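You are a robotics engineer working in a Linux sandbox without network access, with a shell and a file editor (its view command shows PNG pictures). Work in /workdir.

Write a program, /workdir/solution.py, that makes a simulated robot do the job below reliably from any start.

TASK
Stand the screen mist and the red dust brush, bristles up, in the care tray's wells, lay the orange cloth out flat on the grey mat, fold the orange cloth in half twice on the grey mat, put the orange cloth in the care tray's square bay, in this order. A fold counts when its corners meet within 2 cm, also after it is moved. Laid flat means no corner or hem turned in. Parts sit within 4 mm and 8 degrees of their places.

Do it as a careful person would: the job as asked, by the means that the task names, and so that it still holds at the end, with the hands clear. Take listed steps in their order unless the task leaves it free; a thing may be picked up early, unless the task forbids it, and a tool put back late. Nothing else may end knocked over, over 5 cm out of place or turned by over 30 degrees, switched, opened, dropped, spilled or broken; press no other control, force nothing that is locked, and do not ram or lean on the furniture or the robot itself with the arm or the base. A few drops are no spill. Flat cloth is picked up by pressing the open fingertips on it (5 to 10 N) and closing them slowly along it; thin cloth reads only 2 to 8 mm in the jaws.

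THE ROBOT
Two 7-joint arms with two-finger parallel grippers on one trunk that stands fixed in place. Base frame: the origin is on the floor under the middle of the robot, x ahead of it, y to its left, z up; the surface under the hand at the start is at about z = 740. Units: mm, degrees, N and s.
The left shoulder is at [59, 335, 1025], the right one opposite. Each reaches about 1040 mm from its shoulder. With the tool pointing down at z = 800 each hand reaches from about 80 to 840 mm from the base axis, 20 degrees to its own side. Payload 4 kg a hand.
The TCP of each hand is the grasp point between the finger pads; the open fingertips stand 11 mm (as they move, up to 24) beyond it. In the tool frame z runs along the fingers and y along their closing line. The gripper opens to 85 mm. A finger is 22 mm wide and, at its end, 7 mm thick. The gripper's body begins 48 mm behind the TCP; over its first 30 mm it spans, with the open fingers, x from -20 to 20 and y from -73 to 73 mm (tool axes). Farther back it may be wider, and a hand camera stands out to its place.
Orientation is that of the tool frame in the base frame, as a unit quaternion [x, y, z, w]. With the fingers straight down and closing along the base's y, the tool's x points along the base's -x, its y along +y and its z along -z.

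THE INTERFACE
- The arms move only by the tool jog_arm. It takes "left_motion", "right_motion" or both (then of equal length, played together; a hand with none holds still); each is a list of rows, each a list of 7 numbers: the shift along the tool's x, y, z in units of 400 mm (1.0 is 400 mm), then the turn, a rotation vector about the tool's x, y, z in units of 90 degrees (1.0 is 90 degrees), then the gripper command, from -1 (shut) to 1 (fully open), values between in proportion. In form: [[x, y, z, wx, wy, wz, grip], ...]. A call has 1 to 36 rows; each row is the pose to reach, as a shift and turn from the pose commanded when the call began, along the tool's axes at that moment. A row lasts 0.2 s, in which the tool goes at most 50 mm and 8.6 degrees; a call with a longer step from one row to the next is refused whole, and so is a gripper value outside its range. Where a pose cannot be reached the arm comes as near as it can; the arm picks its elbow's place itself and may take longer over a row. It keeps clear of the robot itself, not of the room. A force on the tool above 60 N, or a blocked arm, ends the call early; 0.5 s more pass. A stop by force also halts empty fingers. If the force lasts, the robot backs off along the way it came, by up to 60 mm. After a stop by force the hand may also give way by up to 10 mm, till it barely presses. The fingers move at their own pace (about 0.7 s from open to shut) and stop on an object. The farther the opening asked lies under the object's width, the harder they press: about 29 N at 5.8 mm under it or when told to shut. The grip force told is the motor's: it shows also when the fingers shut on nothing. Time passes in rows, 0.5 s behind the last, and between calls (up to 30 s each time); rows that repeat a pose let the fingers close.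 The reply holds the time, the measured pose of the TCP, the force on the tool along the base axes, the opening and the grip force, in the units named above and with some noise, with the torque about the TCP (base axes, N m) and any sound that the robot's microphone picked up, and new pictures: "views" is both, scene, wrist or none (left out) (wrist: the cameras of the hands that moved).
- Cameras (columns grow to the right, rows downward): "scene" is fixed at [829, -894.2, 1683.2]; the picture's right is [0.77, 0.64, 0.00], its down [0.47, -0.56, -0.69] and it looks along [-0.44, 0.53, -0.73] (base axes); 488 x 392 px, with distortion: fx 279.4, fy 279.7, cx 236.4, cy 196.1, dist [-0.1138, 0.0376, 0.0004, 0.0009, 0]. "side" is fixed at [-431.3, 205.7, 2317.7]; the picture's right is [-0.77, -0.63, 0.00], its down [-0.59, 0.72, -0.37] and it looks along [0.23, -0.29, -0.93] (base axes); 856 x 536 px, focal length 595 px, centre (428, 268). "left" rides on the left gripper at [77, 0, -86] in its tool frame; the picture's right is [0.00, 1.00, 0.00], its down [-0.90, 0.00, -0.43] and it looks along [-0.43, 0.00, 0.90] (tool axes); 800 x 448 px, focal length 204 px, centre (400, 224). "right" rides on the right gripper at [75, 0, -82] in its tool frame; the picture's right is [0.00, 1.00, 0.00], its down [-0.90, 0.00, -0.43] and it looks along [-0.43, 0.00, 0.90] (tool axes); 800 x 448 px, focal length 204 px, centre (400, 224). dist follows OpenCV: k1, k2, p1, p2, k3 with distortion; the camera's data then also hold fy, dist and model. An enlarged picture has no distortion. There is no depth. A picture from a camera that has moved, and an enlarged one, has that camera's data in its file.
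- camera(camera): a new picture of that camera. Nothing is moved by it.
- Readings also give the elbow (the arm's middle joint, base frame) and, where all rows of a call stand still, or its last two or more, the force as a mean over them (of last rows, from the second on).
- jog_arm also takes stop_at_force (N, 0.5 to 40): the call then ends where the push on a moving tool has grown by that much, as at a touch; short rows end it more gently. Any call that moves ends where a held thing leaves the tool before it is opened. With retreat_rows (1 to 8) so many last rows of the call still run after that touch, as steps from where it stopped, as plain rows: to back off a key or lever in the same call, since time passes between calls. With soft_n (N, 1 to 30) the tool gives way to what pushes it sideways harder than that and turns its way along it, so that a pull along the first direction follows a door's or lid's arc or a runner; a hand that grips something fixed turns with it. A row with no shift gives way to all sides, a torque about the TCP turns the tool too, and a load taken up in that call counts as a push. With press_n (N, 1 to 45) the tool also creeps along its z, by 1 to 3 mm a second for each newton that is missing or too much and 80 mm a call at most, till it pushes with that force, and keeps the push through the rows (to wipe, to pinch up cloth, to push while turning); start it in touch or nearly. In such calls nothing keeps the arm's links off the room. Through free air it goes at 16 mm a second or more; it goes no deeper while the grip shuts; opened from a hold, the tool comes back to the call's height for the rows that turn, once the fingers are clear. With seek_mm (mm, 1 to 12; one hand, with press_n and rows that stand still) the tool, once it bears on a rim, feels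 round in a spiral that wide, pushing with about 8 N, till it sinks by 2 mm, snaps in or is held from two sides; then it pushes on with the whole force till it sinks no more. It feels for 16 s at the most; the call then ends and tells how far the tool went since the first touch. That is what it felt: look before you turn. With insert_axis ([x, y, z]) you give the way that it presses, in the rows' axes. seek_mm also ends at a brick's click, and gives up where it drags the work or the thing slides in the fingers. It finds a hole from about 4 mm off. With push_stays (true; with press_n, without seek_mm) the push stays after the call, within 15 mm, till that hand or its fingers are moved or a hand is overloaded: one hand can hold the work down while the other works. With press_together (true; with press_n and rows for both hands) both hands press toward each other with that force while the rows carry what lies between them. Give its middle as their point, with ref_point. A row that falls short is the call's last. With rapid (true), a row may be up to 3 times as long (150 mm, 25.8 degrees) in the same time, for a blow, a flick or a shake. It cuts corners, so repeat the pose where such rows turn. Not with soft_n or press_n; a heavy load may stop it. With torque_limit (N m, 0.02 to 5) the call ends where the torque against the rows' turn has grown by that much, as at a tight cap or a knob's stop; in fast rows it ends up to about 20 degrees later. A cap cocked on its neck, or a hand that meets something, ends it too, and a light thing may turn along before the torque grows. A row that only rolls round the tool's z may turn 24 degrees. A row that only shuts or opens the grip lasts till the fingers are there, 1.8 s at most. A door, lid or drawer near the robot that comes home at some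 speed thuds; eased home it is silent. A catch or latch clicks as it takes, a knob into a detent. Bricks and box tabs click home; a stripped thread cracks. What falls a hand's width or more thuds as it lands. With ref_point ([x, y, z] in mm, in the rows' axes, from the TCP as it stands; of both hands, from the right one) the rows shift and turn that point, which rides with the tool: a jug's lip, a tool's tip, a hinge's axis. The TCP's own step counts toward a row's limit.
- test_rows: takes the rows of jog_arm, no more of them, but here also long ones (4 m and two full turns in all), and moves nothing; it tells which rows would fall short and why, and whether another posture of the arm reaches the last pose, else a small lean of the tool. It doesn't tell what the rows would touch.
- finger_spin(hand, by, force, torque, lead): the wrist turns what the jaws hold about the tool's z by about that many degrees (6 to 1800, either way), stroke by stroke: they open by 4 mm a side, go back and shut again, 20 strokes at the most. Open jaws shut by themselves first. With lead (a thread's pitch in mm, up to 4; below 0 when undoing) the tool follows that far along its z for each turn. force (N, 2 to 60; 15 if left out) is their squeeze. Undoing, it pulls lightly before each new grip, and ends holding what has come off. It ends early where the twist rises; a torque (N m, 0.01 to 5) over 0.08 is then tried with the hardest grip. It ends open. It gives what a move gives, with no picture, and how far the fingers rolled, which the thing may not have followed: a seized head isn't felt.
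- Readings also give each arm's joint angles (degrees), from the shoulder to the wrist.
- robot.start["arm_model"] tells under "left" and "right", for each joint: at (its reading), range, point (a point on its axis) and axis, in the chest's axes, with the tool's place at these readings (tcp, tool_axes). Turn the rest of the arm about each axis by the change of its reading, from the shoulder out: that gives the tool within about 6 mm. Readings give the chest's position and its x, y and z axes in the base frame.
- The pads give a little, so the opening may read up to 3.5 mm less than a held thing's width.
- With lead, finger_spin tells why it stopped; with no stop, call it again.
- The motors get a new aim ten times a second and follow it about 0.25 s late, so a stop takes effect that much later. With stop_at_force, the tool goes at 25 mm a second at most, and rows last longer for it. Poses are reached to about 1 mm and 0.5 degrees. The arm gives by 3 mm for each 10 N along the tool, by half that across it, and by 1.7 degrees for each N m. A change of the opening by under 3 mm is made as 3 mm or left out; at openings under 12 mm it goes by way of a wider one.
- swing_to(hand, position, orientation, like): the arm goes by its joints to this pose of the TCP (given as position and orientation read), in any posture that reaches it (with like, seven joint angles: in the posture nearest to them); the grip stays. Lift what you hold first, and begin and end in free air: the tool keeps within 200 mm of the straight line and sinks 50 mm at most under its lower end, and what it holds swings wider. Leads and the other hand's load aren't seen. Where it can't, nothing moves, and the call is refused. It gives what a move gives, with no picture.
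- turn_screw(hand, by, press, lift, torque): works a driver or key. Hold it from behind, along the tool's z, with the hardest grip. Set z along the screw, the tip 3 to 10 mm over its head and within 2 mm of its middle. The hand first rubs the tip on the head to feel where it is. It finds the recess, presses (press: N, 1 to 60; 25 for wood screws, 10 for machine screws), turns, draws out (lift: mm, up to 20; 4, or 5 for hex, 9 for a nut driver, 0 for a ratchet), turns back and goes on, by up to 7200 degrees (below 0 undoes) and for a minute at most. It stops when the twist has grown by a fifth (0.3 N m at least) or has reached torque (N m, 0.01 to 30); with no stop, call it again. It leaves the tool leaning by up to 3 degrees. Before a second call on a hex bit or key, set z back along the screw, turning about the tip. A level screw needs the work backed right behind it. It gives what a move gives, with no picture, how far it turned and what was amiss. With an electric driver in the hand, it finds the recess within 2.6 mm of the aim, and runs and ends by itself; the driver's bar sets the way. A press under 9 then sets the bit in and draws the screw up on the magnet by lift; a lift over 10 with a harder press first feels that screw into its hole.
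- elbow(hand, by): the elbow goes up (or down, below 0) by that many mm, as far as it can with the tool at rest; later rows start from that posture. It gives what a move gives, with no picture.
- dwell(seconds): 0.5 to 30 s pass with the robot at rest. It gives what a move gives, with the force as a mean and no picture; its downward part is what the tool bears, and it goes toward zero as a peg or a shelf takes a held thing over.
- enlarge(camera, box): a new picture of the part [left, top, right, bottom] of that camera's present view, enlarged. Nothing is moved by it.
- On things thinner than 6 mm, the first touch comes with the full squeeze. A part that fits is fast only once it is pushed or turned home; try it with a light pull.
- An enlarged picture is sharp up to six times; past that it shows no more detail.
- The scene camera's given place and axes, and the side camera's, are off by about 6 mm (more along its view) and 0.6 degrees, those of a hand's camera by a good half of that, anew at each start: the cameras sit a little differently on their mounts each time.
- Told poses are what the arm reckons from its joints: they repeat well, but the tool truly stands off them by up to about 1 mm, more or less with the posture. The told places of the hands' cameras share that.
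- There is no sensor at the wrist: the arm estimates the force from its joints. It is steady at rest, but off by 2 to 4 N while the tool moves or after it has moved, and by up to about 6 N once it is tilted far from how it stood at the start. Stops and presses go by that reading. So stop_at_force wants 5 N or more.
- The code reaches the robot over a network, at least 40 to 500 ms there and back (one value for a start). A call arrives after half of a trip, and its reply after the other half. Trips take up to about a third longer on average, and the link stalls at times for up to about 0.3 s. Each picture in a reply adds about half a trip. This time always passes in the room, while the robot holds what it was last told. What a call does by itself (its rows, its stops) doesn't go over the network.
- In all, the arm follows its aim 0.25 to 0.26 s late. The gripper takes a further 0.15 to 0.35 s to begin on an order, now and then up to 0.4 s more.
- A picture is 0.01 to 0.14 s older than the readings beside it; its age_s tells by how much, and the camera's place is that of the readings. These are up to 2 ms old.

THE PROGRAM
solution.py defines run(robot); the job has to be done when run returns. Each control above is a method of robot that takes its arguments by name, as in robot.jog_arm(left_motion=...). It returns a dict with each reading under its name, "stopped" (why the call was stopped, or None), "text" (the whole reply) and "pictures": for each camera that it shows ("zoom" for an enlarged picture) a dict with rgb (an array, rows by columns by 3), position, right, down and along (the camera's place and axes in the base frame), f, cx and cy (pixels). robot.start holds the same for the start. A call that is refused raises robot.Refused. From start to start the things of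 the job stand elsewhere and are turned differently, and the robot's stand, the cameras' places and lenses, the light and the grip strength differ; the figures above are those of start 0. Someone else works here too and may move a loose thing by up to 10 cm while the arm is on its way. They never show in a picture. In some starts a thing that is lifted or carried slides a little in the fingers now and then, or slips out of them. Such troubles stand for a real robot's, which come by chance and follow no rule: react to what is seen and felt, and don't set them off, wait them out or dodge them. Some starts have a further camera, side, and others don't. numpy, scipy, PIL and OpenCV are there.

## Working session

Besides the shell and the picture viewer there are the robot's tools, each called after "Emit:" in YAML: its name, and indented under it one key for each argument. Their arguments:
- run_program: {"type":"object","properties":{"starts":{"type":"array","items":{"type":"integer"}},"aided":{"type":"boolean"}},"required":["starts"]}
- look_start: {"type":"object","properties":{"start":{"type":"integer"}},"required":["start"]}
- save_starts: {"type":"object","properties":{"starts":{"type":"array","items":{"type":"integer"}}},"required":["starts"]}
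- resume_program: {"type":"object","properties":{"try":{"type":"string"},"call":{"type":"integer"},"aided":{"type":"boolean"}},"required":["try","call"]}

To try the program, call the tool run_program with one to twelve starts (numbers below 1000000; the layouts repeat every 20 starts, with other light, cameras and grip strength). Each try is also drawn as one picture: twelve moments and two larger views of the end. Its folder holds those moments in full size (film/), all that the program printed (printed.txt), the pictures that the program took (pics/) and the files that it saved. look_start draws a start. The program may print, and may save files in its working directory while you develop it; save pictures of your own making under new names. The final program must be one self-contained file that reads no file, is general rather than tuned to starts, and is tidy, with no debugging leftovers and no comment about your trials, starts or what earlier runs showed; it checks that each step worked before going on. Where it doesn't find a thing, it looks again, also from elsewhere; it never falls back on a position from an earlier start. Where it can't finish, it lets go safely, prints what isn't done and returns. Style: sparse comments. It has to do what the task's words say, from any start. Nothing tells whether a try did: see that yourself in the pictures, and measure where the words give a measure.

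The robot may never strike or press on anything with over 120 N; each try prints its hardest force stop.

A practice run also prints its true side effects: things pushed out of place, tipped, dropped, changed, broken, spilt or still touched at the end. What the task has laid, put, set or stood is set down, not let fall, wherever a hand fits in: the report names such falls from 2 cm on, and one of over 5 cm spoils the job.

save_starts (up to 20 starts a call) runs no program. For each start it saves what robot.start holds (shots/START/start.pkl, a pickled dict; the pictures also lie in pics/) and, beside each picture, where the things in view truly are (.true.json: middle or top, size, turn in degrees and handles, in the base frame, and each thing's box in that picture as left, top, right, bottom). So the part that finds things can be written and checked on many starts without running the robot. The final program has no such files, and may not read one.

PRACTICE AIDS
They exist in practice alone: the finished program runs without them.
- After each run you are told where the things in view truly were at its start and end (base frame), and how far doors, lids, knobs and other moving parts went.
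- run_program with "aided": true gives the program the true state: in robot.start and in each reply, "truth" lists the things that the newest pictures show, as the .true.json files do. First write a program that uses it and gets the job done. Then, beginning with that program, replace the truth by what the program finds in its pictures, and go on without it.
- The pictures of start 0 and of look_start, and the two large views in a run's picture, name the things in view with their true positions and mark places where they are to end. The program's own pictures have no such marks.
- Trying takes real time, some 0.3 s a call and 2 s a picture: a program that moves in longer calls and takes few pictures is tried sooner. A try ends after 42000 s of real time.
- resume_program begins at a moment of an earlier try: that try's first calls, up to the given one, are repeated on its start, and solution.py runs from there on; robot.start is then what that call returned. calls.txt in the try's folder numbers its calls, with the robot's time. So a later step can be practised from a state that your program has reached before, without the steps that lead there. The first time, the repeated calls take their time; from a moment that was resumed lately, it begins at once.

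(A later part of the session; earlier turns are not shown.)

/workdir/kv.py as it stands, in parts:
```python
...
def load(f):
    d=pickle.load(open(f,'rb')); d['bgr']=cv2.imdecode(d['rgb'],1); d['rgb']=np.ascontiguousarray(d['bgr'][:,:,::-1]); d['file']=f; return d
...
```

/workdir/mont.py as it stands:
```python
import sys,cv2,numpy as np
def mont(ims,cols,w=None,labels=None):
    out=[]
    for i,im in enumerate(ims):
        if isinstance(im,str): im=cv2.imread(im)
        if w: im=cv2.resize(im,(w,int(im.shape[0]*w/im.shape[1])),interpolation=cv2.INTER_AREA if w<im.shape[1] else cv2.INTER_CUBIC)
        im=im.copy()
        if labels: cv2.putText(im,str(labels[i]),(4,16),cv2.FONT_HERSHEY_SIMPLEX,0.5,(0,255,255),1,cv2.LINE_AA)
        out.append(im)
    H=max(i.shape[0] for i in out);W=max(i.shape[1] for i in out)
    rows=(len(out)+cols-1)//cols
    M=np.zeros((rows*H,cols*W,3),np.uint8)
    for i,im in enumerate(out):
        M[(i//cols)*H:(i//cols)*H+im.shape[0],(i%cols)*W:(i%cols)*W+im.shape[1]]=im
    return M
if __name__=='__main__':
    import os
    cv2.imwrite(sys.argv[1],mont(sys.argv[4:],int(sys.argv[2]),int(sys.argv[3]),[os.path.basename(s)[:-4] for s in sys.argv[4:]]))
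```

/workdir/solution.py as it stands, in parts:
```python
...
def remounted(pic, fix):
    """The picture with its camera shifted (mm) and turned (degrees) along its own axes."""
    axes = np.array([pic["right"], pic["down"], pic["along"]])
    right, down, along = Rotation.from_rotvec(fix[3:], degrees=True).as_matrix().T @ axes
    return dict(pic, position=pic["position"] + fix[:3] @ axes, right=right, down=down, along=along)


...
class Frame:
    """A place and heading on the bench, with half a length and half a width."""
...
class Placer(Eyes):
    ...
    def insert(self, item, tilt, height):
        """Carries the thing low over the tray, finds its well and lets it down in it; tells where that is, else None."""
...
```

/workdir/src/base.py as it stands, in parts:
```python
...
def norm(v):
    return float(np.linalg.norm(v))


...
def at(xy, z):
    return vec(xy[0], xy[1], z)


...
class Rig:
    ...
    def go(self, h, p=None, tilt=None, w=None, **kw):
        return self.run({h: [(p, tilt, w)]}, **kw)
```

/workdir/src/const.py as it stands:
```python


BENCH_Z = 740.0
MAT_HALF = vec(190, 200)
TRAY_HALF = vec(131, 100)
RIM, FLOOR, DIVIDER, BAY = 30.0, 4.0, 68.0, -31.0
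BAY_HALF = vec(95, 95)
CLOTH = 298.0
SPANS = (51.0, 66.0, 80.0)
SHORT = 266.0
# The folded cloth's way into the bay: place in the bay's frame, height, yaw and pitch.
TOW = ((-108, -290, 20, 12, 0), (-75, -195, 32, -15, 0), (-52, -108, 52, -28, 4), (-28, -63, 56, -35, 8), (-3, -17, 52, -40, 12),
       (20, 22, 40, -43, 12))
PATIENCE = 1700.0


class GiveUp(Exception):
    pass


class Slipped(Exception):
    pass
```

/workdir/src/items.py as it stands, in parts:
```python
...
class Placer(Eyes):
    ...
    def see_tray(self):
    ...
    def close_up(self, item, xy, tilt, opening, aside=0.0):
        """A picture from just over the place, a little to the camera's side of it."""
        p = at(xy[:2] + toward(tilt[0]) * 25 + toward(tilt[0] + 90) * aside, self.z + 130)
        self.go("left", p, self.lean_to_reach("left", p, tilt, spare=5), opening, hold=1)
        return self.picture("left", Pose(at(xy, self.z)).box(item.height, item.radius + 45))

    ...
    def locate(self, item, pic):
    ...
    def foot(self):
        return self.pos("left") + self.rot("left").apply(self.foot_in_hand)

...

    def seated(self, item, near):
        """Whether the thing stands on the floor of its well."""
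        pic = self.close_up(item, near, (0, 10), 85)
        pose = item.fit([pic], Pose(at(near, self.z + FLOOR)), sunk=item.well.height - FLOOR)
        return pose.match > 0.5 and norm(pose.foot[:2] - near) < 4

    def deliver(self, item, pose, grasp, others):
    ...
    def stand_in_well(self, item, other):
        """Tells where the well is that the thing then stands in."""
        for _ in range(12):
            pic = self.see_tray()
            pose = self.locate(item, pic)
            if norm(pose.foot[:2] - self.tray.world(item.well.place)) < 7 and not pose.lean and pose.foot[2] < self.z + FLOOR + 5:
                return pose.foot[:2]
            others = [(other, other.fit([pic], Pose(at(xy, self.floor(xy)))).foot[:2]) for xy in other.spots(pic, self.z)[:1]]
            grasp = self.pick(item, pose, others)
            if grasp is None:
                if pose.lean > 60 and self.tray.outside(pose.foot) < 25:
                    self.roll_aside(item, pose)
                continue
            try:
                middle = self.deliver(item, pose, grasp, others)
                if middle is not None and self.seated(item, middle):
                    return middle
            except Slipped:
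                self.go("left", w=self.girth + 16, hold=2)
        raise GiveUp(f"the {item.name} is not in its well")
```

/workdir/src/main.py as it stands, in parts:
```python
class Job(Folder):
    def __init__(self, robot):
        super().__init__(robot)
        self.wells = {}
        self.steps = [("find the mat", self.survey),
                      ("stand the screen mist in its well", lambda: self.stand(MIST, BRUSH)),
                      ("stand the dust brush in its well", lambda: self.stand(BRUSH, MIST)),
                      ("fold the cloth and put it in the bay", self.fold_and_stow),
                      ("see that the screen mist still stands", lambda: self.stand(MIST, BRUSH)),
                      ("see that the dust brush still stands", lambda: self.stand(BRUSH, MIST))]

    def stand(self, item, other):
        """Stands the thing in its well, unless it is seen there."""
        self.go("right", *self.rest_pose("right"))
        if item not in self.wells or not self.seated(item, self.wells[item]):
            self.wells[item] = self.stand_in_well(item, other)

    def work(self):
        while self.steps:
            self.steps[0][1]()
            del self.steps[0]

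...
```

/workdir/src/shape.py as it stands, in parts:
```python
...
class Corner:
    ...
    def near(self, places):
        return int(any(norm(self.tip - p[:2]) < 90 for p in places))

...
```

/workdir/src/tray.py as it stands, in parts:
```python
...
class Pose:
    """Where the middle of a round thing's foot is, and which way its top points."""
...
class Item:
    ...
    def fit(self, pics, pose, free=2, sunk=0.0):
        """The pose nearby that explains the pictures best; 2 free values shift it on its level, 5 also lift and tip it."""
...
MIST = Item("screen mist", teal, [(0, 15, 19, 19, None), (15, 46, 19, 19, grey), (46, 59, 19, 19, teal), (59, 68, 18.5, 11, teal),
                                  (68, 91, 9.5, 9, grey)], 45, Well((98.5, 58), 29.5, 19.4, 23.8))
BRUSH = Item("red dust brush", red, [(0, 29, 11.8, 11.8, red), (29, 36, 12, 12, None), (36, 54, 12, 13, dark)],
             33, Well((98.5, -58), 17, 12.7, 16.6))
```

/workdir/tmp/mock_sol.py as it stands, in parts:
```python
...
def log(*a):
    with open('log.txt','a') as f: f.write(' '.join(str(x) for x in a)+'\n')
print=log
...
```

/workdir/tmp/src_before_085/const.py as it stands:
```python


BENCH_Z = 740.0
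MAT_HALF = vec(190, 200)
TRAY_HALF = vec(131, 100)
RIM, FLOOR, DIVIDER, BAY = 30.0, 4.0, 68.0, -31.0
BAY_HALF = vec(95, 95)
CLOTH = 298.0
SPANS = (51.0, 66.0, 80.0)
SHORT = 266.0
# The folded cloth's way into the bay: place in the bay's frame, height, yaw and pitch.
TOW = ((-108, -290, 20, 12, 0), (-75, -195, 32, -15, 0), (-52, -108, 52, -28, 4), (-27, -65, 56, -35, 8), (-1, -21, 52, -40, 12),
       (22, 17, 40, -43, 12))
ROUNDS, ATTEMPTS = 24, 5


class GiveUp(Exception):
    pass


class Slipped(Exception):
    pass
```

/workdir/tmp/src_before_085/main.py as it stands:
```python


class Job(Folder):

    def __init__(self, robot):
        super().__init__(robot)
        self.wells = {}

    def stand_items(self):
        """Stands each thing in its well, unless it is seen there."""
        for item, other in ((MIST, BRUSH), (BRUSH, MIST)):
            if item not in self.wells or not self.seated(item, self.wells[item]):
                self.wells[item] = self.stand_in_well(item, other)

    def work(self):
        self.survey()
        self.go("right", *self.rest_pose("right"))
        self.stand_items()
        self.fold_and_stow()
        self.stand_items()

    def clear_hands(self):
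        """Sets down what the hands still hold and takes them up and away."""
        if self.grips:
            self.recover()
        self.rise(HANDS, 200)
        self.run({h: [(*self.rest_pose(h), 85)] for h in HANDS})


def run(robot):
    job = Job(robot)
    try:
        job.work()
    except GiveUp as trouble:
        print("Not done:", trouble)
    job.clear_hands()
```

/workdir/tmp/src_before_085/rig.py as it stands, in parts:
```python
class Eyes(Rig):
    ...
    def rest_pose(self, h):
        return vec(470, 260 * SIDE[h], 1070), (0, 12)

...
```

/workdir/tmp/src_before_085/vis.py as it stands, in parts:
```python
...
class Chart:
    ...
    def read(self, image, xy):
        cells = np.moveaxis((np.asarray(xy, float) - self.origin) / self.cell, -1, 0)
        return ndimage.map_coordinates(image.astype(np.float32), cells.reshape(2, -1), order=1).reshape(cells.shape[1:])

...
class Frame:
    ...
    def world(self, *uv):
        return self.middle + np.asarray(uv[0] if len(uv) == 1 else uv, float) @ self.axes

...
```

```bash
cd /workdir; for f in runs/091_start2*/log.txt runs/0[78][014]_start*/log.txt; do awk -v f=$f '/^OPEN/{last=$0} /^CHECK/{ if (last ~ /OPEN (4[5-9]|5[0-2])/) s=$0; else if (last ~ /OPEN 2[2-6]/ && s!="") {print substr(f,6,13), substr(s,7,42), " -> ", substr($0,7,55); s=""} }' $f; done; grep -h "SEATED\|^TRAY" runs/091_start20[03]/log.txt | head -20; sed -n 1,153p src/tray.py
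```

```text
091_start200/ True [ 1.7 -0.8] 4.3 pairs [0, 0] spread 0  ->  True [7.3 2.8] 13.9 pairs [0, 0] spread 0 [[0, 0, 0], [
091_start201/ True [2.1 0.4] 4.6 pairs [0, 0] spread 0   ->  True [7.9 1. ] 10.3 pairs [0, 0] spread 0 [[0, 0, 0], [
091_start203/ True [ 0.8 -0.4] 9.8 pairs [0, 0] spread 0  ->  True [4.6 0.5] 11.7 pairs [0, 0] spread 0 [[0, 0, 0], [
091_start204/ True [0.2 0.9] 5.7 pairs [0, 0] spread 0   ->  False [ 6.5 -4.2] 27.6 pairs [0, 0] spread 0 [[0, 0, 0]
091_start205/ True [1.7 0.2] 4.7 pairs [0, 0] spread 0   ->  True [ 5.4 -3. ] 10.0 pairs [0, 0] spread 0 [[0, 0, 0],
091_start208/ True [-1.4  0.2] 5.3 pairs [0, 0] spread 0  ->  True [6.  2.9] 13.3 pairs [0, 0] spread 0 [[0, 0, 0], [
091_start210/ True [ 0.3 -1.3] 5.0 pairs [0, 0] spread 0  ->  True [4.5 3.2] 11.6 pairs [0, 0] spread 0 [[0, 0, 0], [
091_start212/ True [ 2.  -1.1] 16.8 pairs [0, 0] spread   ->  False [13.2  2.6] 25.2 pairs [0, 0] spread 0 [[0, 0, 0]
091_start212/ True [ 1.1 -1. ] 9.1 pairs [0, 0] spread 0  ->  False [12.  2.] 20.5 pairs [0, 0] spread 0 [[0, 0, 0], 
091_start212/ True [ 2.4 -1. ] 8.9 pairs [0, 0] spread 0  ->  False [ 7.6 -7.9] 15.2 pairs [0, 0] spread 0 [[0, 0, 0]
091_start213/ True [ 2.6 -0.7] 5.5 pairs [0, 0] spread 0  ->  False [ 6.5 -6.3] 20.3 pairs [0, 0] spread 0 [[0, 0, 0]
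091_start215/ True [ 0.9 -1.3] 3.9 pairs [0, 0] spread 0  ->  True [ 5.2 -1. ] 10.2 pairs [0, 0] spread 0 [[0, 0, 0],
091_start219/ True [-2.8  3.3] 16.8 pairs [0, 0] spread   ->  False [ 4.2 -3.3] 20.9 pairs [0, 0] spread 0 [[0, 0, 0]
070_start84/l True [ 0.7 -0.7] 6.8 pairs [1, 4] spread 3  ->  True [4. 1.] 10.7 pairs [3, 8] spread 12 [[1, -2, 2], [
070_start85/l True [ 1.2 -1.5] 5.4 pairs [8, 7] spread 3  ->  True [3.9 2. ] 13.1 pairs [8, 8] spread 9 [[4, 0, 1], [
070_start87/l True [ 0.5 -1.2] 5.4 pairs [1, 1] spread 2  ->  True [3.1 0.2] 11.1 pairs [10, 7] spread 13 [[-8, -2, 0
070_start88/l True [ 0.8 -1.3] 5.6 pairs [3, 5] spread 3  ->  False [ 6. 11.] 20.3 pairs [35, 4] spread 41 [[7, -8, 3
070_start91/l True [ 1.  -0.2] 5.6 pairs [5, 6] spread 3  ->  False [ 6.2 -4.1] 23.8 pairs [12, 11] spread 23 [[-1, 7
071_start102/ True [-0.9 -1.7] 6.2 pairs [3, 3] spread 2  ->  True [4.3 2.3] 13.2 pairs [6, 9] spread 13 [[4, -4, -1]
071_start103/ True [ 2.7 -0.4] 9.6 pairs [6, 3] spread 3  ->  False [ 7.  10.3] 23.4 pairs [10, 8] spread 17 [[3, -10
071_start104/ True [ 1.1 -1.7] 6.7 pairs [5, 1] spread 2  ->  True [ 7.8 -0.2] 11.0 pairs [8, 11] spread 14 [[0, -3, 
071_start105/ True [-0.7 -0.4] 4.3 pairs [4, 1] spread 3  ->  True [ 6. -0.] 11.3 pairs [4, 6] spread 8 [[3, -1, 0], 
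071_start112/ True [1.1 2. ] 6.1 pairs [3, 1] spread 301  ->  True [4.2 0.9] 8.4 pairs [4, 7] spread 11 [[3, -1, 1], 
071_start113/ True [-1.4 -1.5] 8.4 pairs [8, 1] spread 2  ->  True [ 8.1 -1.6] 11.1 pairs [11, 15] spread 21 [[-4, 0,
071_start114/ True [ 0. -2.] 3.9 pairs [1, 1] spread 298  ->  True [5.  1.4] 12.0 pairs [3, 10] spread 12 [[0, -2, 0]
071_start116/ True [0.7 1.5] 5.2 pairs [4, 11] spread 29  ->  True [ 7.  -5.7] 10.4 pairs [14, 13] spread 20 [[-6, 10
071_start86/l True [ 2.  -0.2] 4.4 pairs [4, 5] spread 3  ->  False [ 6.  -2.4] 21.2 pairs [13, 10] spread 18 [[2, -1
071_start89/l True [ 1.2 -1.1] 4.6 pairs [2, 9] spread 3  ->  False [4.2 3.7] 25.8 pairs [12, 15] spread 18 [[3, 10, 
084_start122/ True [ 1.  -0.2] 5.0 pairs [10, 8] spread   ->  True [3.  0.3] 13.6 pairs [5, 12] spread 13 [[2, -3, -2
084_start123/ True [ 1.2 -1.1] 7.4 pairs [12, 3] spread   ->  False [ 4.7 -1.9] 22.1 pairs [4, 11] spread 15 [[6, 3, 
084_start125/ True [ 2.  -0.6] 4.8 pairs [3, 2] spread 2  ->  True [5.  2.9] 13.2 pairs [3, 10] spread 15 [[2, -2, 4]
084_start137/ True [-0.9  3.7] 9.9 pairs [2, 2] spread 2  ->  True [3.9 1.3] 14.8 pairs [3, 8] spread 9 [[-2, 0, -2],
084_start139/ True [5.1 1. ] 15.3 pairs [6, 6] spread 30  ->  True [6.6 1.3] 10.5 pairs [3, 8] spread 17 [[-2, -6, -2
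TRAY [686.7 265.3] -0.0
SEATED True
TRAY [686.6 266.8] -0.1
SEATED True
TRAY [684.8 266.9] -0.1
SEATED False
TRAY [686.1 270.1] -0.5
TRAY [685.5 269.9] -0.5
TRAY [684.7 269.1] -0.0
TRAY [683.7 269. ] 0.0
TRAY [682.7 271. ] 0.0
TRAY [682.7 270.6] -0.0
TRAY [682.7 270.3] 0.0
TRAY [682.8 270.9] 0.1
TRAY [682.7 269.2] -0.0
TRAY [682.8 271. ] -0.0
TRAY [682.8 271. ] -0.0
TRAY [683.7 271. ] 0.0
TRAY [637.1 215.3] 0.0
SEATED True


def teal(rgb):
    r, g, b = channels(rgb)
    return (b - r > 0.19 * (r + g + b + 8)) & (g > 0.8 * b)


def red(rgb):
    r, g, b = channels(rgb)
    return (r - g > 0.12 * (r + g + 8)) & (g - b < 0.5 * (r - g))


def dark(rgb):
    r, g, b = channels(rgb)
    return (np.abs(r - g) < 0.12 * (r + g + 8)) & (g < max(75, 0.7 * np.percentile(g, 70)))


def brightness(rgb):
    return np.log(channels(rgb).mean(0) + 5)


def circle(count):
    return toward(np.arange(count) * 360 / count).T


def minimise(cost, start, steps):
    start = np.asarray(start, float)
    simplex = start + np.vstack([np.zeros(len(start)), np.diag(steps)])
    return optimize.minimize(cost, start, method="Nelder-Mead",
                             options=dict(initial_simplex=simplex, xatol=0.1, fatol=np.inf, maxfev=90 * len(start))).x


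def find_tray(pic, around, z):
    """The tray, by the thin bright lines of its rim and divider; its first axis points to the wells."""
    chart = Chart(around, vec(330, 330), z + RIM, 2.0)
    light = chart.draw(pic, brightness(pic["rgb"]))
    ridges = cv2.GaussianBlur(np.minimum(cv2.morphologyEx(light, cv2.MORPH_TOPHAT, disc(4)) / 0.3, 1), (0, 0), 0.8)
    (length, width), steps = TRAY_HALF - 2, np.linspace(-1, 1, 120)
    lines = np.vstack([np.c_[steps * length, steps * 0 + v] for v in (-width, width)]
                      + [np.c_[steps * 0 + u, steps * width] for u in (-length, DIVIDER, length)])
    best = (-np.inf, None)
    for angle in range(-180, 180, 2):
        cells = np.round(Frame((0, 0), angle).world(lines) / chart.cell).astype(int) + 85
        pattern = np.zeros((171, 171), np.float32)
        pattern[tuple(cells.T)] = 1
        fit = cv2.filter2D(ridges, -1, pattern / pattern.sum(), borderType=cv2.BORDER_CONSTANT)
        if fit.max() > best[0]:
            best = (fit.max(), np.r_[chart.xy[np.unravel_index(fit.argmax(), fit.shape)], angle])

    def cost(x):
        return -chart.read(ridges, Frame(x[:2], x[2]).world(lines)).mean()

    x = minimise(cost, best[1], [1.5, 1.5, 0.7])
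    return Frame(x[:2], x[2], TRAY_HALF) if cost(x) < -0.42 else None


class Well:
    """A round well of the tray: its place there, the height of its rim and the rim's radii."""

    def __init__(self, place, height, inner, outer):
        self.place, self.height, self.inner, self.outer = vec(*place), height, inner, outer

    def find(self, pic, near, z):
        light, ring = brightness(pic["rgb"]), circle(60)
        for step, reach in ((1.0, 14), (0.2, 7)):
            middles = near + step * np.mgrid[-reach:reach + 1, -reach:reach + 1].reshape(2, -1).T
            a, b, c, d = (sample(pic, light, lift_to(middles[:, None] + ring * radius, z + self.height))
                          for radius in (self.inner - 0.8, self.inner + 0.8, self.outer - 0.8, self.outer + 0.8))
            fit = np.nan_to_num(np.clip(b - a, -0.3, 0.3) + np.clip(c - d, -0.3, 0.3)).mean(1)
            near = middles[fit.argmax()]
        return near if fit.max() > 0.22 else None


class Pose:
    """Where the middle of a round thing's foot is, and which way its top points."""

    def __init__(self, foot, axis=UP):
        self.foot, self.axis = np.array(foot, float), unit(axis)
        self.lean = float(np.degrees(np.arccos(self.axis[2])))
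        self.match = 0.0

    def box(self, size, margin):
        return np.array([self.foot + self.axis * h + vec(x, y, 0) * margin for h in (0, size) for x in (-1, 1) for y in (-1, 1)])


class Item:
    """A round thing as a stack of parts: heights, radii and the test for the part's colour."""

    def __init__(self, name, colour, parts, grip, well):
        self.name, self.colour, self.parts, self.grip, self.well = name, colour, parts, grip, well
        self.height, self.radius = parts[-1][1], parts[0][2]

    def paint(self, pic, pose, sunk=0.0):
        """The picture's pixels of each colour, with the thing at this pose."""
        side = unit(np.cross(pose.axis, vec(0.3, 0.9, 0.3) if abs(pose.axis[1]) < 0.7 else vec(1, 0, 0)))
        ring = circle(24) @ np.array([side, np.cross(pose.axis, side)])
        level = (pic["position"] - pose.foot) @ pose.axis
        layers = {part[4]: np.zeros(pic["rgb"].shape[:2], np.uint8) for part in self.parts if part[4]}
        for low, high, r0, r1, test in sorted(self.parts, key=lambda part: -abs((part[0] + part[1]) / 2 - level)):
            if high > sunk:
                points = np.vstack([pose.foot + pose.axis * h + ring * r for h, r in ((max(low, sunk), r0), (high, r1))])
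                hull = cv2.convexHull(((project(pic, points).clip(-2000, 2000) - 0.5) * 16).astype(np.int32))
                for other, layer in layers.items():
                    cv2.fillConvexPoly(layer, hull, 255 * (other is test), cv2.LINE_AA, 4)
        return layers

    def fit(self, pics, pose, free=2, sunk=0.0):
        """The pose nearby that explains the pictures best; 2 free values shift it on its level, 5 also lift and tip it."""
        pics = [cropped(pic, pose.box(self.height, self.radius + 30)) for pic in pics]
        worth = [{test: (test(pic["rgb"]) - np.float32(0.5)) * (1 if test is self.colour else 0.4)
                  for *_, test in self.parts if test} for pic in pics]
        tips = np.linalg.svd(pose.axis[None])[2][1:]

        def moved(x):
            x = np.r_[x, 0, 0, 0][:5]
            axis = unit(pose.axis + x[3:] @ tips / 30)
            return Pose(pose.foot + x[:3] + (pose.axis - axis) * self.height / 2, axis)

        def cost(x):
            return -sum(cv2.multiply(layer, gain[test], dtype=cv2.CV_32F).sum() * (norm(pose.foot - pic["position"]) / pic["f"]) ** 2
                        for pic, gain in zip(pics, worth) for test, layer in self.paint(pic, moved(x), sunk).items())

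        x = minimise(cost, minimise(cost, np.zeros(free), np.full(free, 6.0)), np.full(free, 1.5))
        best = moved(x)
        best.match = 1.0
        for pic, gain in zip(pics, worth):
            layers = self.paint(pic, best, sunk)
            drawn, seen = layers[self.colour] > 127, gain[self.colour] > 0
            found = sum(((layer > 127) & (gain[test] > 0)).sum() for test, layer in layers.items())
            best.match = min(best.match, found / max(sum((layer > 127).sum() for layer in layers.values()), 30),
                             1.3 * (drawn & seen).sum() / max(seen.sum(), drawn.sum(), 10))
        return best

    def spots(self, pic, z):
        """Where the largest patches of the thing's colour lie over the bench."""
        chart = Chart(pic["position"], vec(420, 420), z + self.grip * 0.6, 1.5)
        bench = morph(hull_of(morph(chart.mask(pic, green), cv2.MORPH_OPEN, 4)), cv2.MORPH_DILATE, 25)
        labels, count = ndimage.label(morph(chart.mask(pic, self.colour) & bench, cv2.MORPH_CLOSE, 1))
        areas = np.bincount(labels.ravel(), minlength=count + 1)[1:] * chart.cell ** 2
        return [chart.xy[labels == i + 1].mean(0) for i in np.argsort(-areas)[:6] if 40 < areas[i] < 5000]


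def cropped(pic, points):
    uv, size = project(pic, points), np.array(pic["rgb"].shape[1::-1])
    low = np.clip(uv.min(0), 0, size - 8).astype(int)
    high = np.clip(uv.max(0), low + 8, size).astype(int)
    return dict(pic, rgb=pic["rgb"][low[1]:high[1], low[0]:high[0]], cx=pic["cx"] - low[0], cy=pic["cy"] - low[1])


MIST = Item("screen mist", teal, [(0, 15, 19, 19, None), (15, 46, 19, 19, grey), (46, 59, 19, 19, teal), (59, 68, 18.5, 11, teal),
                                  (68, 91, 9.5, 9, grey)], 45, Well((98.5, 58), 29.5, 19.4, 23.8))
BRUSH = Item("red dust brush", red, [(0, 29, 11.8, 11.8, red), (29, 36, 12, 12, None), (36, 54, 12, 13, dark)],
             33, Well((98.5, -58), 17, 12.7, 16.6))
```

```bash
cd /workdir; cp -r src tmp/src_before_092; python3 - <<'E'
import re
def sub(f,a,b):
    s=open(f).read(); assert s.count(a)==1,(f,a); open(f,'w').write(s.replace(a,b))
sub('src/items.py','''    def seated(self, item, near):
        """Whether the thing stands on the floor of its well."""
        pic = self.close_up(item, near, (0, 10), 85)
        pose = item.fit([pic], Pose(at(near, self.z + FLOOR)), sunk=item.well.height - FLOOR)
        return pose.match > 0.5 and norm(pose.foot[:2] - near) < 4
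''','''    def seated(self, item, near, within):
        """Whether the thing stands on the floor of its well, which is within that distance of near."""
        pic = self.close_up(item, near, (0, 10), 85)
        pose = item.fit([pic], Pose(at(near, self.z + FLOOR)), sunk=item.well.height - FLOOR)
        return pose.match > 0.5 and norm(pose.foot[:2] - near) < within
''')
sub('src/items.py','''        """Tells where the well is that the thing then stands in."""
        for _ in range(12):
            pic = self.see_tray()
            pose = self.locate(item, pic)
            if norm(pose.foot[:2] - self.tray.world(item.well.place)) < 7 and not pose.lean and pose.foot[2] < self.z + FLOOR + 5:
                return pose.foot[:2]
''','''        self.go("right", *self.rest_pose("right"))
        for _ in range(12):
            pic = self.see_tray()
            pose, well = self.locate(item, pic), self.tray.world(item.well.place)
            if norm(pose.foot[:2] - well) < 35 and self.seated(item, well, 6):
                return
''')
sub('src/items.py','''                if middle is not None and self.seated(item, middle):
                    return middle
''','''                if middle is not None and self.seated(item, middle, 4):
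                    return
''')
s=open('src/items.py').read()
s+='''
    def keep_in_well(self, item, other):
        """Stands the thing in its well again if it is no longer seen there."""
        self.see_tray()
        if not self.seated(item, self.tray.world(item.well.place), 8):
            self.stand_in_well(item, other)
'''
open('src/items.py','w').write(s)
s=open('src/main.py').read()
a=s.index('        self.wells = {}'); b=s.index('    def work')
s=s[:a]+'''        self.steps = [("find the mat", self.survey),
                      ("stand the screen mist in its well", lambda: self.stand_in_well(MIST, BRUSH)),
                      ("stand the dust brush in its well", lambda: self.stand_in_well(BRUSH, MIST)),
                      ("fold the cloth and put it in the bay", self.fold_and_stow),
                      ("see that the screen mist still stands", lambda: self.keep_in_well(MIST, BRUSH)),
                      ("see that the dust brush still stands", lambda: self.keep_in_well(BRUSH, MIST))]

'''+s[b:]
open('src/main.py','w').write(s)
sub('src/const.py','''(-52, -108, 52, -28, 4), (-28, -63, 56, -35, 8), (-3, -17, 52, -40, 12),
       (20, 22, 40, -43, 12))''','''(-54, -107, 52, -28, 4), (-31, -61, 56, -35, 8), (-5, -15, 52, -40, 12),
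       (19, 23, 40, -43, 12))''')
sub('src/const.py','PATIENCE = 1700.0','PATIENCE = 2000.0')
E
./build.sh; grep -n "SEATED\|^TRAY\|seated\|overview" runs/091_start200/log.txt | head -30; ls runs/091_start200 | head -20; cat kv.py | head -30
```

```text
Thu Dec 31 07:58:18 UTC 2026
16:#16 34.5s/88 jog_ rise<overview | l [571,113,980] [60,0,0] w85.1 F[0,-1,-2]
17:#17 37.0s/93 jog_ overview<see_tray | l [607,265,980] [0,15,0] w85.1 F[-1,-2,0]
18:#18 Nones/94 came overview<see_tray
19:TRAY [686.7 265.3] -0.0
36:#33 62.9s/172 jog_ close_up<seated | l [811,324,870] [0,10,0] w85.1 F[0,-2,0]
37:#34 Nones/173 enla close_up<seated
38:SEATED True
41:#36 65.1s/178 jog_ rise<overview | l [812,324,890] [0,12,0] w85.1 F[-1,-2,-1]
42:#37 67.1s/182 jog_ overview<see_tray | l [607,264,980] [0,15,0] w85.1 F[0,-1,0]
43:#38 Nones/183 came overview<see_tray
44:TRAY [686.6 266.8] -0.1
62:#54 99.2s/285 jog_ close_up<seated | l [812,208,871] [0,10,0] w85.1 F[-1,0,0]
63:#55 Nones/287 enla close_up<seated
64:SEATED True
297:#223 453.4s/3769 jog_ rise<overview | l [470,-67,891] [90,-14,-20] w40.3 F[-1,-2,-1]
298:#224 458.0s/3778 jog_ overview<see_tray | l [609,265,980] [0,15,0] w85.1 F[0,-2,-1]
299:#225 Nones/3779 came overview<see_tray
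300:TRAY [684.8 266.9] -0.1
322:#243 490.9s/4069 jog_ close_up<seated | l [811,324,871] [0,10,0] w85.1 F[0,-1,0]
323:#244 Nones/4070 enla close_up<seated
324:SEATED False
325:#245 492.2s/4075 jog_ rise<overview | l [811,322,889] [0,12,0] w85.1 F[0,-1,0]
326:#246 494.2s/4082 jog_ overview<see_tray | l [608,266,980] [0,15,0] w85.1 F[-1,-2,-1]
327:#247 Nones/4084 came overview<see_tray
328:TRAY [686.1 270.1] -0.5
339:#255 516.2s/4170 jog_ rise<overview | l [815,325,891] [15,11,-3] w0.0 F[-1,-1,-1]
340:#256 518.2s/4173 jog_ overview<see_tray | l [607,265,980] [0,15,0] w84.7 F[0,-1,0]
341:#257 Nones/4174 came overview<see_tray
342:TRAY [685.5 269.9] -0.5
353:#265 544.4s/4256 jog_ rise<overview | l [815,326,887] [18,11,-4] w0.0 F[-1,-1,0]
calls.txt
film
film.png
k004_survey_l.pkl
k005_survey_r.pkl
k007_survey_l.pkl
k008_survey_r.pkl
k010_survey_l.pkl
k011_survey_r.pkl
k013_survey_l.pkl
k014_survey_r.pkl
k018_overview_l.pkl
k020_close_up_l.pkl
k023_pick_l.pkl
k027_insert_l.pkl
k034_close_up_l.pkl
k038_overview_l.pkl
k040_close_up_l.pkl
k043_pick_l.pkl
k047_insert_l.pkl
import pickle,glob,cv2,numpy as np,re,sys
from mont import mont
def load(f):
    d=pickle.load(open(f,'rb')); d['bgr']=cv2.imdecode(d['rgb'],1); d['rgb']=np.ascontiguousarray(d['bgr'][:,:,::-1]); d['file']=f; return d
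def files(pat):
    return sorted(glob.glob('/workdir/runs/'+pat),key=lambda f:(int(re.search(r'runs/(\d+)',f)[1]),int(re.search(r'start(\d+)',f)[1]),f))
def proj(pic,P):
    d=np.asarray(P,float)-pic['position']
    return np.stack([pic['cx']+pic['f']*(d@pic['right'])/(d@pic['along']),pic['cy']+pic['f']*(d@pic['down'])/(d@pic['along'])],-1)
def truth(d,name='orange cloth'):
    for t in d['now'].get('truth') or []:
        if t['name']==name: return t
def marked(d):
    im=d['bgr'].copy(); t=truth(d)
    if t:
        for i,(u,v) in enumerate(proj(d,t['own_corners'])):
            if abs(u)<5000 and abs(v)<5000:
                cv2.circle(im,(int(u),int(v)),7,(255,255,0),1); cv2.putText(im,str(i),(int(u)+8,int(v)),0,0.6,(255,255,0),2)
    return im
def label(f): return re.search(r'start(\d+)',f)[1]+' '+f.split('/')[-1][1:-4]
if __name__=='__main__':
    fs=[]
    for p in sys.argv[3:]: fs+=files(p)
    if len(sys.argv)>4: fs=sorted(fs,key=lambda f:(int(re.search(r'runs/(\d+)',f)[1]),int(re.search(r'start(\d+)',f)[1]),f))
    cv2.imwrite('/workdir/tmp/a.png',mont([marked(load(f)) for f in fs],int(sys.argv[1]),int(sys.argv[2]),[label(f) for f in fs]))
```

```bash
cd /workdir; cat > tmp/seat.py <<'E'
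import sys; sys.path.insert(0,'/workdir')
from kv import *
import solution as S
for f in sorted(glob.glob('runs/091_start*/log.txt')):
    tray=None;n=0;hand=None
    for l in open(f):
        m=re.match(r'#(\d+) ',l)
        if m: n=int(m[1])
        m=re.match(r'TRAY \[(.*?)\] (\S+)',l)
        if m: tray=S.Frame(np.array(m[1].split(),float),float(m[2]),S.TRAY_HALF)
        m=re.search(r'close_up<seated \| l \[(-?\d+),(-?\d+)',l)
        if m: hand=np.array([int(m[1]),int(m[2])])
        if l.startswith('SEATED'):
            d=load(glob.glob(f[:-7]+f'k{n:03d}_*')[0]); pic=S.remounted(d,d['fix'])
            it=min((S.MIST,S.BRUSH),key=lambda i:S.norm(tray.world(i.well.place)-hand))
            near=tray.world(it.well.place)
            p=it.fit([pic],S.Pose(S.at(near,d['z']+S.FLOOR)),sunk=it.well.height-S.FLOOR)
            print(f[14:17],n,it.name[-5:],l.split()[1],'match %.2f'%p.match,(p.foot[:2]-near).round(1))
E
python3 tmp/seat.py; python3 kv.py 2 500 "091_start200/k034*" "091_start200/k244*"
```

```text
200 34  mist True match 0.83 [1.  1.7]
200 55 brush True match 0.96 [-1.5 -1. ]
200 244  mist False match 0.84 [2.1 3.6]
201 34  mist True match 0.85 [ 1.5 -0.3]
201 54 brush True match 0.97 [2.6 0.3]
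203 34  mist True match 0.87 [ 2.4 -0.5]
203 54 brush True match 0.96 [3.1 0.4]
203 228  mist True match 0.86 [ 2.6 -0.2]
203 231 brush True match 0.96 [3.1 0.1]
204 34  mist True match 0.85 [ 2.4 -0.9]
204 54 brush True match 0.96 [ 2.6 -1.1]
205 34  mist True match 0.82 [ 1.7 -1.4]
205 54 brush True match 0.94 [ 2.3 -0.2]
205 398  mist True match 0.82 [ 1.8 -0.9]
205 401 brush True match 0.95 [ 2.5 -0.4]
208 34  mist True match 0.85 [ 1.2 -0.5]
208 54 brush True match 0.96 [ 2.9 -0.9]
208 231  mist True match 0.84 [ 1.3 -0.6]
208 234 brush True match 0.72 [ 3.3 -0.6]
210 34  mist True match 0.88 [ 1.3 -0.7]
210 55 brush True match 0.96 [ 0.1 -0.5]
210 383  mist True match 0.87 [ 1.  -0.2]
210 386 brush True match 0.95 [ 0.1 -0.5]
212 50  mist True match 0.89 [ 2.3 -1. ]
212 71 brush False match 0.96 [-1.2  2.1]
212 95 brush False match 0.95 [ -7.8 -10.2]
212 116 brush True match 0.96 [ 2.2 -0.1]
213 34  mist True match 0.88 [0.4 0.2]
213 54 brush True match 0.96 [0.3 0.8]
214 34  mist True match 0.86 [ 0.6 -1.8]
214 54 brush True match 0.98 [ 1.2 -1.7]
215 34  mist True match 0.84 [ 2. -1.]
215 116 brush True match 0.99 [ 2.  -0.8]
215 398  mist True match 0.84 [ 0.8 -1. ]
215 401 brush True match 0.79 [ 0.8 -0.7]
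219 34  mist True match 0.86 [0.8 1.6]
219 110 brush True match 0.96 [ 1.5 -0.5]
```

View /workdir/tmp/a.png

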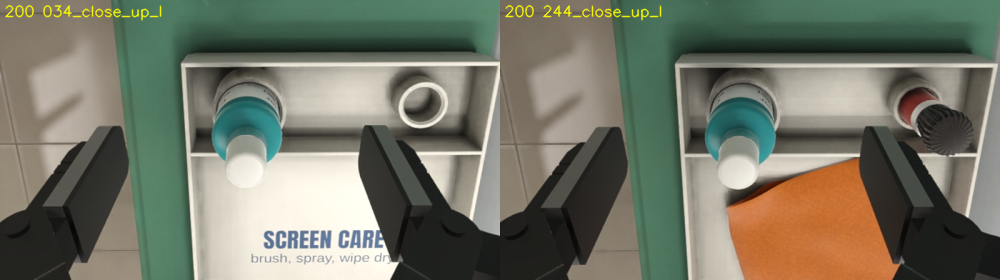

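```bash
cd /workdir; sed -n '/MIST DONE/,/BRUSH DONE/p' runs/091_start212/log.txt | cut -c1-170 | grep -v "overview" | head -70; python3 kv.py 3 450 "091_start212/k071*" "091_start212/k095*" "091_start212/k116*"
```

```text
MIST DONE
#51 86.1s/238 jog_ stand<<lambda> | r [470,-260,1070] [0,12,0] w85.3 F[0,1,-1]
TRAY [586.8 313.5] 0.0
LOCATED [416.4 277.5 741. ] 0 0.72
#55 92.5s/255 jog_ close_up<pick | l [441,278,871] [0,8,0] w42.0 F[0,-1,0]
#56 Nones/256 enla close_up<pick
#57 93.5s/258 jog_ pick<stand_in_well | l [415,277,838] [0,8,0] w42.0 F[1,-1,-1]
#58 96.4s/265 jog_ pick<stand_in_well | l [415,277,787] [0,8,0] w42.0 F[0,-3,0]
#59 Nones/267 enla pick<stand_in_well
#60 98.7s/273 jog_ pick<stand_in_well | l [415,277,787] [0,8,0] w24.4 F[0,-3,0]
#61 99.9s/277 jog_ bring<deliver | l [416,276,832] [0,8,0] w24.4 F[-1,-2,-1]
#62 102.2s/285 jog_ bring<insert | l [628,256,830] [0,8,0] w24.4 F[-1,-2,-1]
#63 Nones/287 enla insert<deliver
#64 103.6s/291 jog_ bring<insert | l [686,255,830] [0,8,0] w24.4 F[1,-2,0]
#65 104.9s/296 jog_ bring<insert | l [687,255,812] [0,8,0] w24.4 F[0,-1,-1]
#66 107.0s/304 jog_ bring<lower | l [687,256,803] [0,8,0] w24.4 F[-2,0,1] STOP stopped in row 8 (left hand): the force on the tool changed by as much
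SHORT 12.4
#67 125.2s/367 jog_ insert<deliver | l [682,259,791] [1,9,0] w23.9 F[0,3,4] T0.38 r-0.1
#68 127.2s/372 jog_ release<insert | l [682,259,791] [1,9,0] w39.9 F[-1,0,-1]
#69 128.3s/374 jog_ release<insert | l [680,258,838] [1,9,0] w39.9 F[0,-1,-3]
#70 129.8s/377 jog_ close_up<seated | l [714,255,871] [0,10,0] w84.8 F[1,0,-1]
#71 Nones/378 enla close_up<seated
SEATED False
TRAY [584.4 317.3] -0.5
#75 136.2s/392 jog_ close_up<any_pose | l [703,207,871] [0,12,0] w84.8 F[0,-2,0]
#76 Nones/393 enla close_up<any_pose
#77 137.8s/396 jog_ close_up<any_pose | l [701,317,871] [0,12,0] w84.8 F[0,0,1]
#78 Nones/397 enla close_up<any_pose
LOCATED [682.4 258.5 750.5] 0 0.00
#79 149.3s/429 jog_ close_up<pick | l [708,258,871] [0,8,0] w41.2 F[2,-1,-1]
#80 Nones/430 enla close_up<pick
#81 150.4s/432 jog_ pick<stand_in_well | l [684,258,848] [0,8,0] w41.2 F[0,-2,-2]
#82 153.4s/438 jog_ pick<stand_in_well | l [684,258,797] [0,8,0] w41.2 F[-1,-1,0]
#83 Nones/439 enla pick<stand_in_well
#84 155.6s/444 jog_ pick<stand_in_well | l [684,259,797] [0,8,0] w24.4 F[0,2,1]
#85 156.8s/448 jog_ bring<deliver | l [684,258,831] [0,8,0] w24.4 F[0,-1,-1]
#86 157.9s/451 jog_ bring<insert | l [626,259,832] [0,8,0] w24.4 F[0,-2,1]
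#87 Nones/453 enla insert<deliver
#88 159.4s/458 jog_ bring<insert | l [682,257,831] [0,8,0] w24.4 F[0,0,-1]
#89 160.7s/462 jog_ bring<insert | l [682,257,812] [0,8,0] w24.4 F[-1,-3,1]
#90 162.5s/470 jog_ bring<lower | l [682,258,803] [0,8,0] w24.4 F[1,0,-2] STOP stopped in row 6 (left hand): the force on the tool changed by as much
SHORT 11.3
#91 173.7s/508 jog_ insert<deliver | l [673,251,797] [0,9,-1] w24.4 F[9,-8,8] T0.11 r-1.1
#92 175.7s/514 jog_ release<insert | l [673,250,797] [0,9,-1] w39.9 F[1,0,-1]
#93 176.8s/517 jog_ release<insert | l [669,259,840] [1,8,0] w39.9 F[-1,0,-1]
#94 178.5s/521 jog_ close_up<seated | l [709,257,870] [0,10,0] w85.3 F[0,0,-1]
#95 Nones/522 enla close_up<seated
SEATED False
TRAY [577.9 311.2] -2.9
#99 184.9s/539 jog_ close_up<any_pose | l [692,198,871] [0,12,0] w85.3 F[0,-1,-2]
#100 Nones/541 enla close_up<any_pose
#101 186.5s/544 jog_ close_up<any_pose | l [692,309,871] [0,12,0] w85.3 F[1,-1,-1]
#102 Nones/545 enla close_up<any_pose
LOCATED [673.1 249.  751.3] 6 0.87
GRASP [676, 247, 802] [-30, 2, 0] room 8.4 girth 23.6 stands True
#103 199.3s/583 jog_ pick<stand_in_well | l [675,248,852] [-30,2,0] w35.7 F[0,-1,0]
#104 201.8s/589 jog_ pick<stand_in_well | l [676,247,801] [-30,2,0] w35.7 F[1,-1,1]
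#105 204.1s/597 jog_ pick<stand_in_well | l [676,247,802] [-30,2,0] w24.8 F[1,0,1]
#106 205.2s/601 jog_ bring<deliver | l [676,247,836] [-30,2,0] w24.8 F[0,-1,-1]
#107 206.6s/607 jog_ bring<insert | l [617,256,837] [-8,8,0] w24.8 F[-1,-1,-2]
#108 Nones/609 enla insert<deliver
#109 207.8s/613 jog_ bring<insert | l [673,249,835] [-8,8,0] w24.8 F[1,-2,-1]
#110 209.2s/617 jog_ bring<insert | l [673,248,816] [-8,8,0] w24.8 F[1,-1,-2]
#111 210.7s/623 jog_ bring<lower | l [673,249,814] [-8,8,0] w24.8 F[-2,-1,-1] STOP stopped in row 4 (left hand): the force on the tool changed by as much
SHORT 18.3
#112 213.5s/637 jog_ insert<deliver | l [673,249,802] [-8,8,0] w24.8 F[1,-1,-1] T0.04 r0.4 STOP stopped in row 3 (left hand): it sank and bears again,or is held from
#113 215.1s/644 jog_ release<insert | l [673,249,802] [-8,8,0] w39.9 F[2,-1,-1]
#114 216.2s/647 jog_ release<insert | l [674,249,853] [-8,8,0] w40.3 F[-1,-2,1]
#115 217.4s/650 jog_ close_up<seated | l [700,248,870] [0,10,0] w85.3 F[-1,-1,-1]
#116 Nones/651 enla close_up<seated
```

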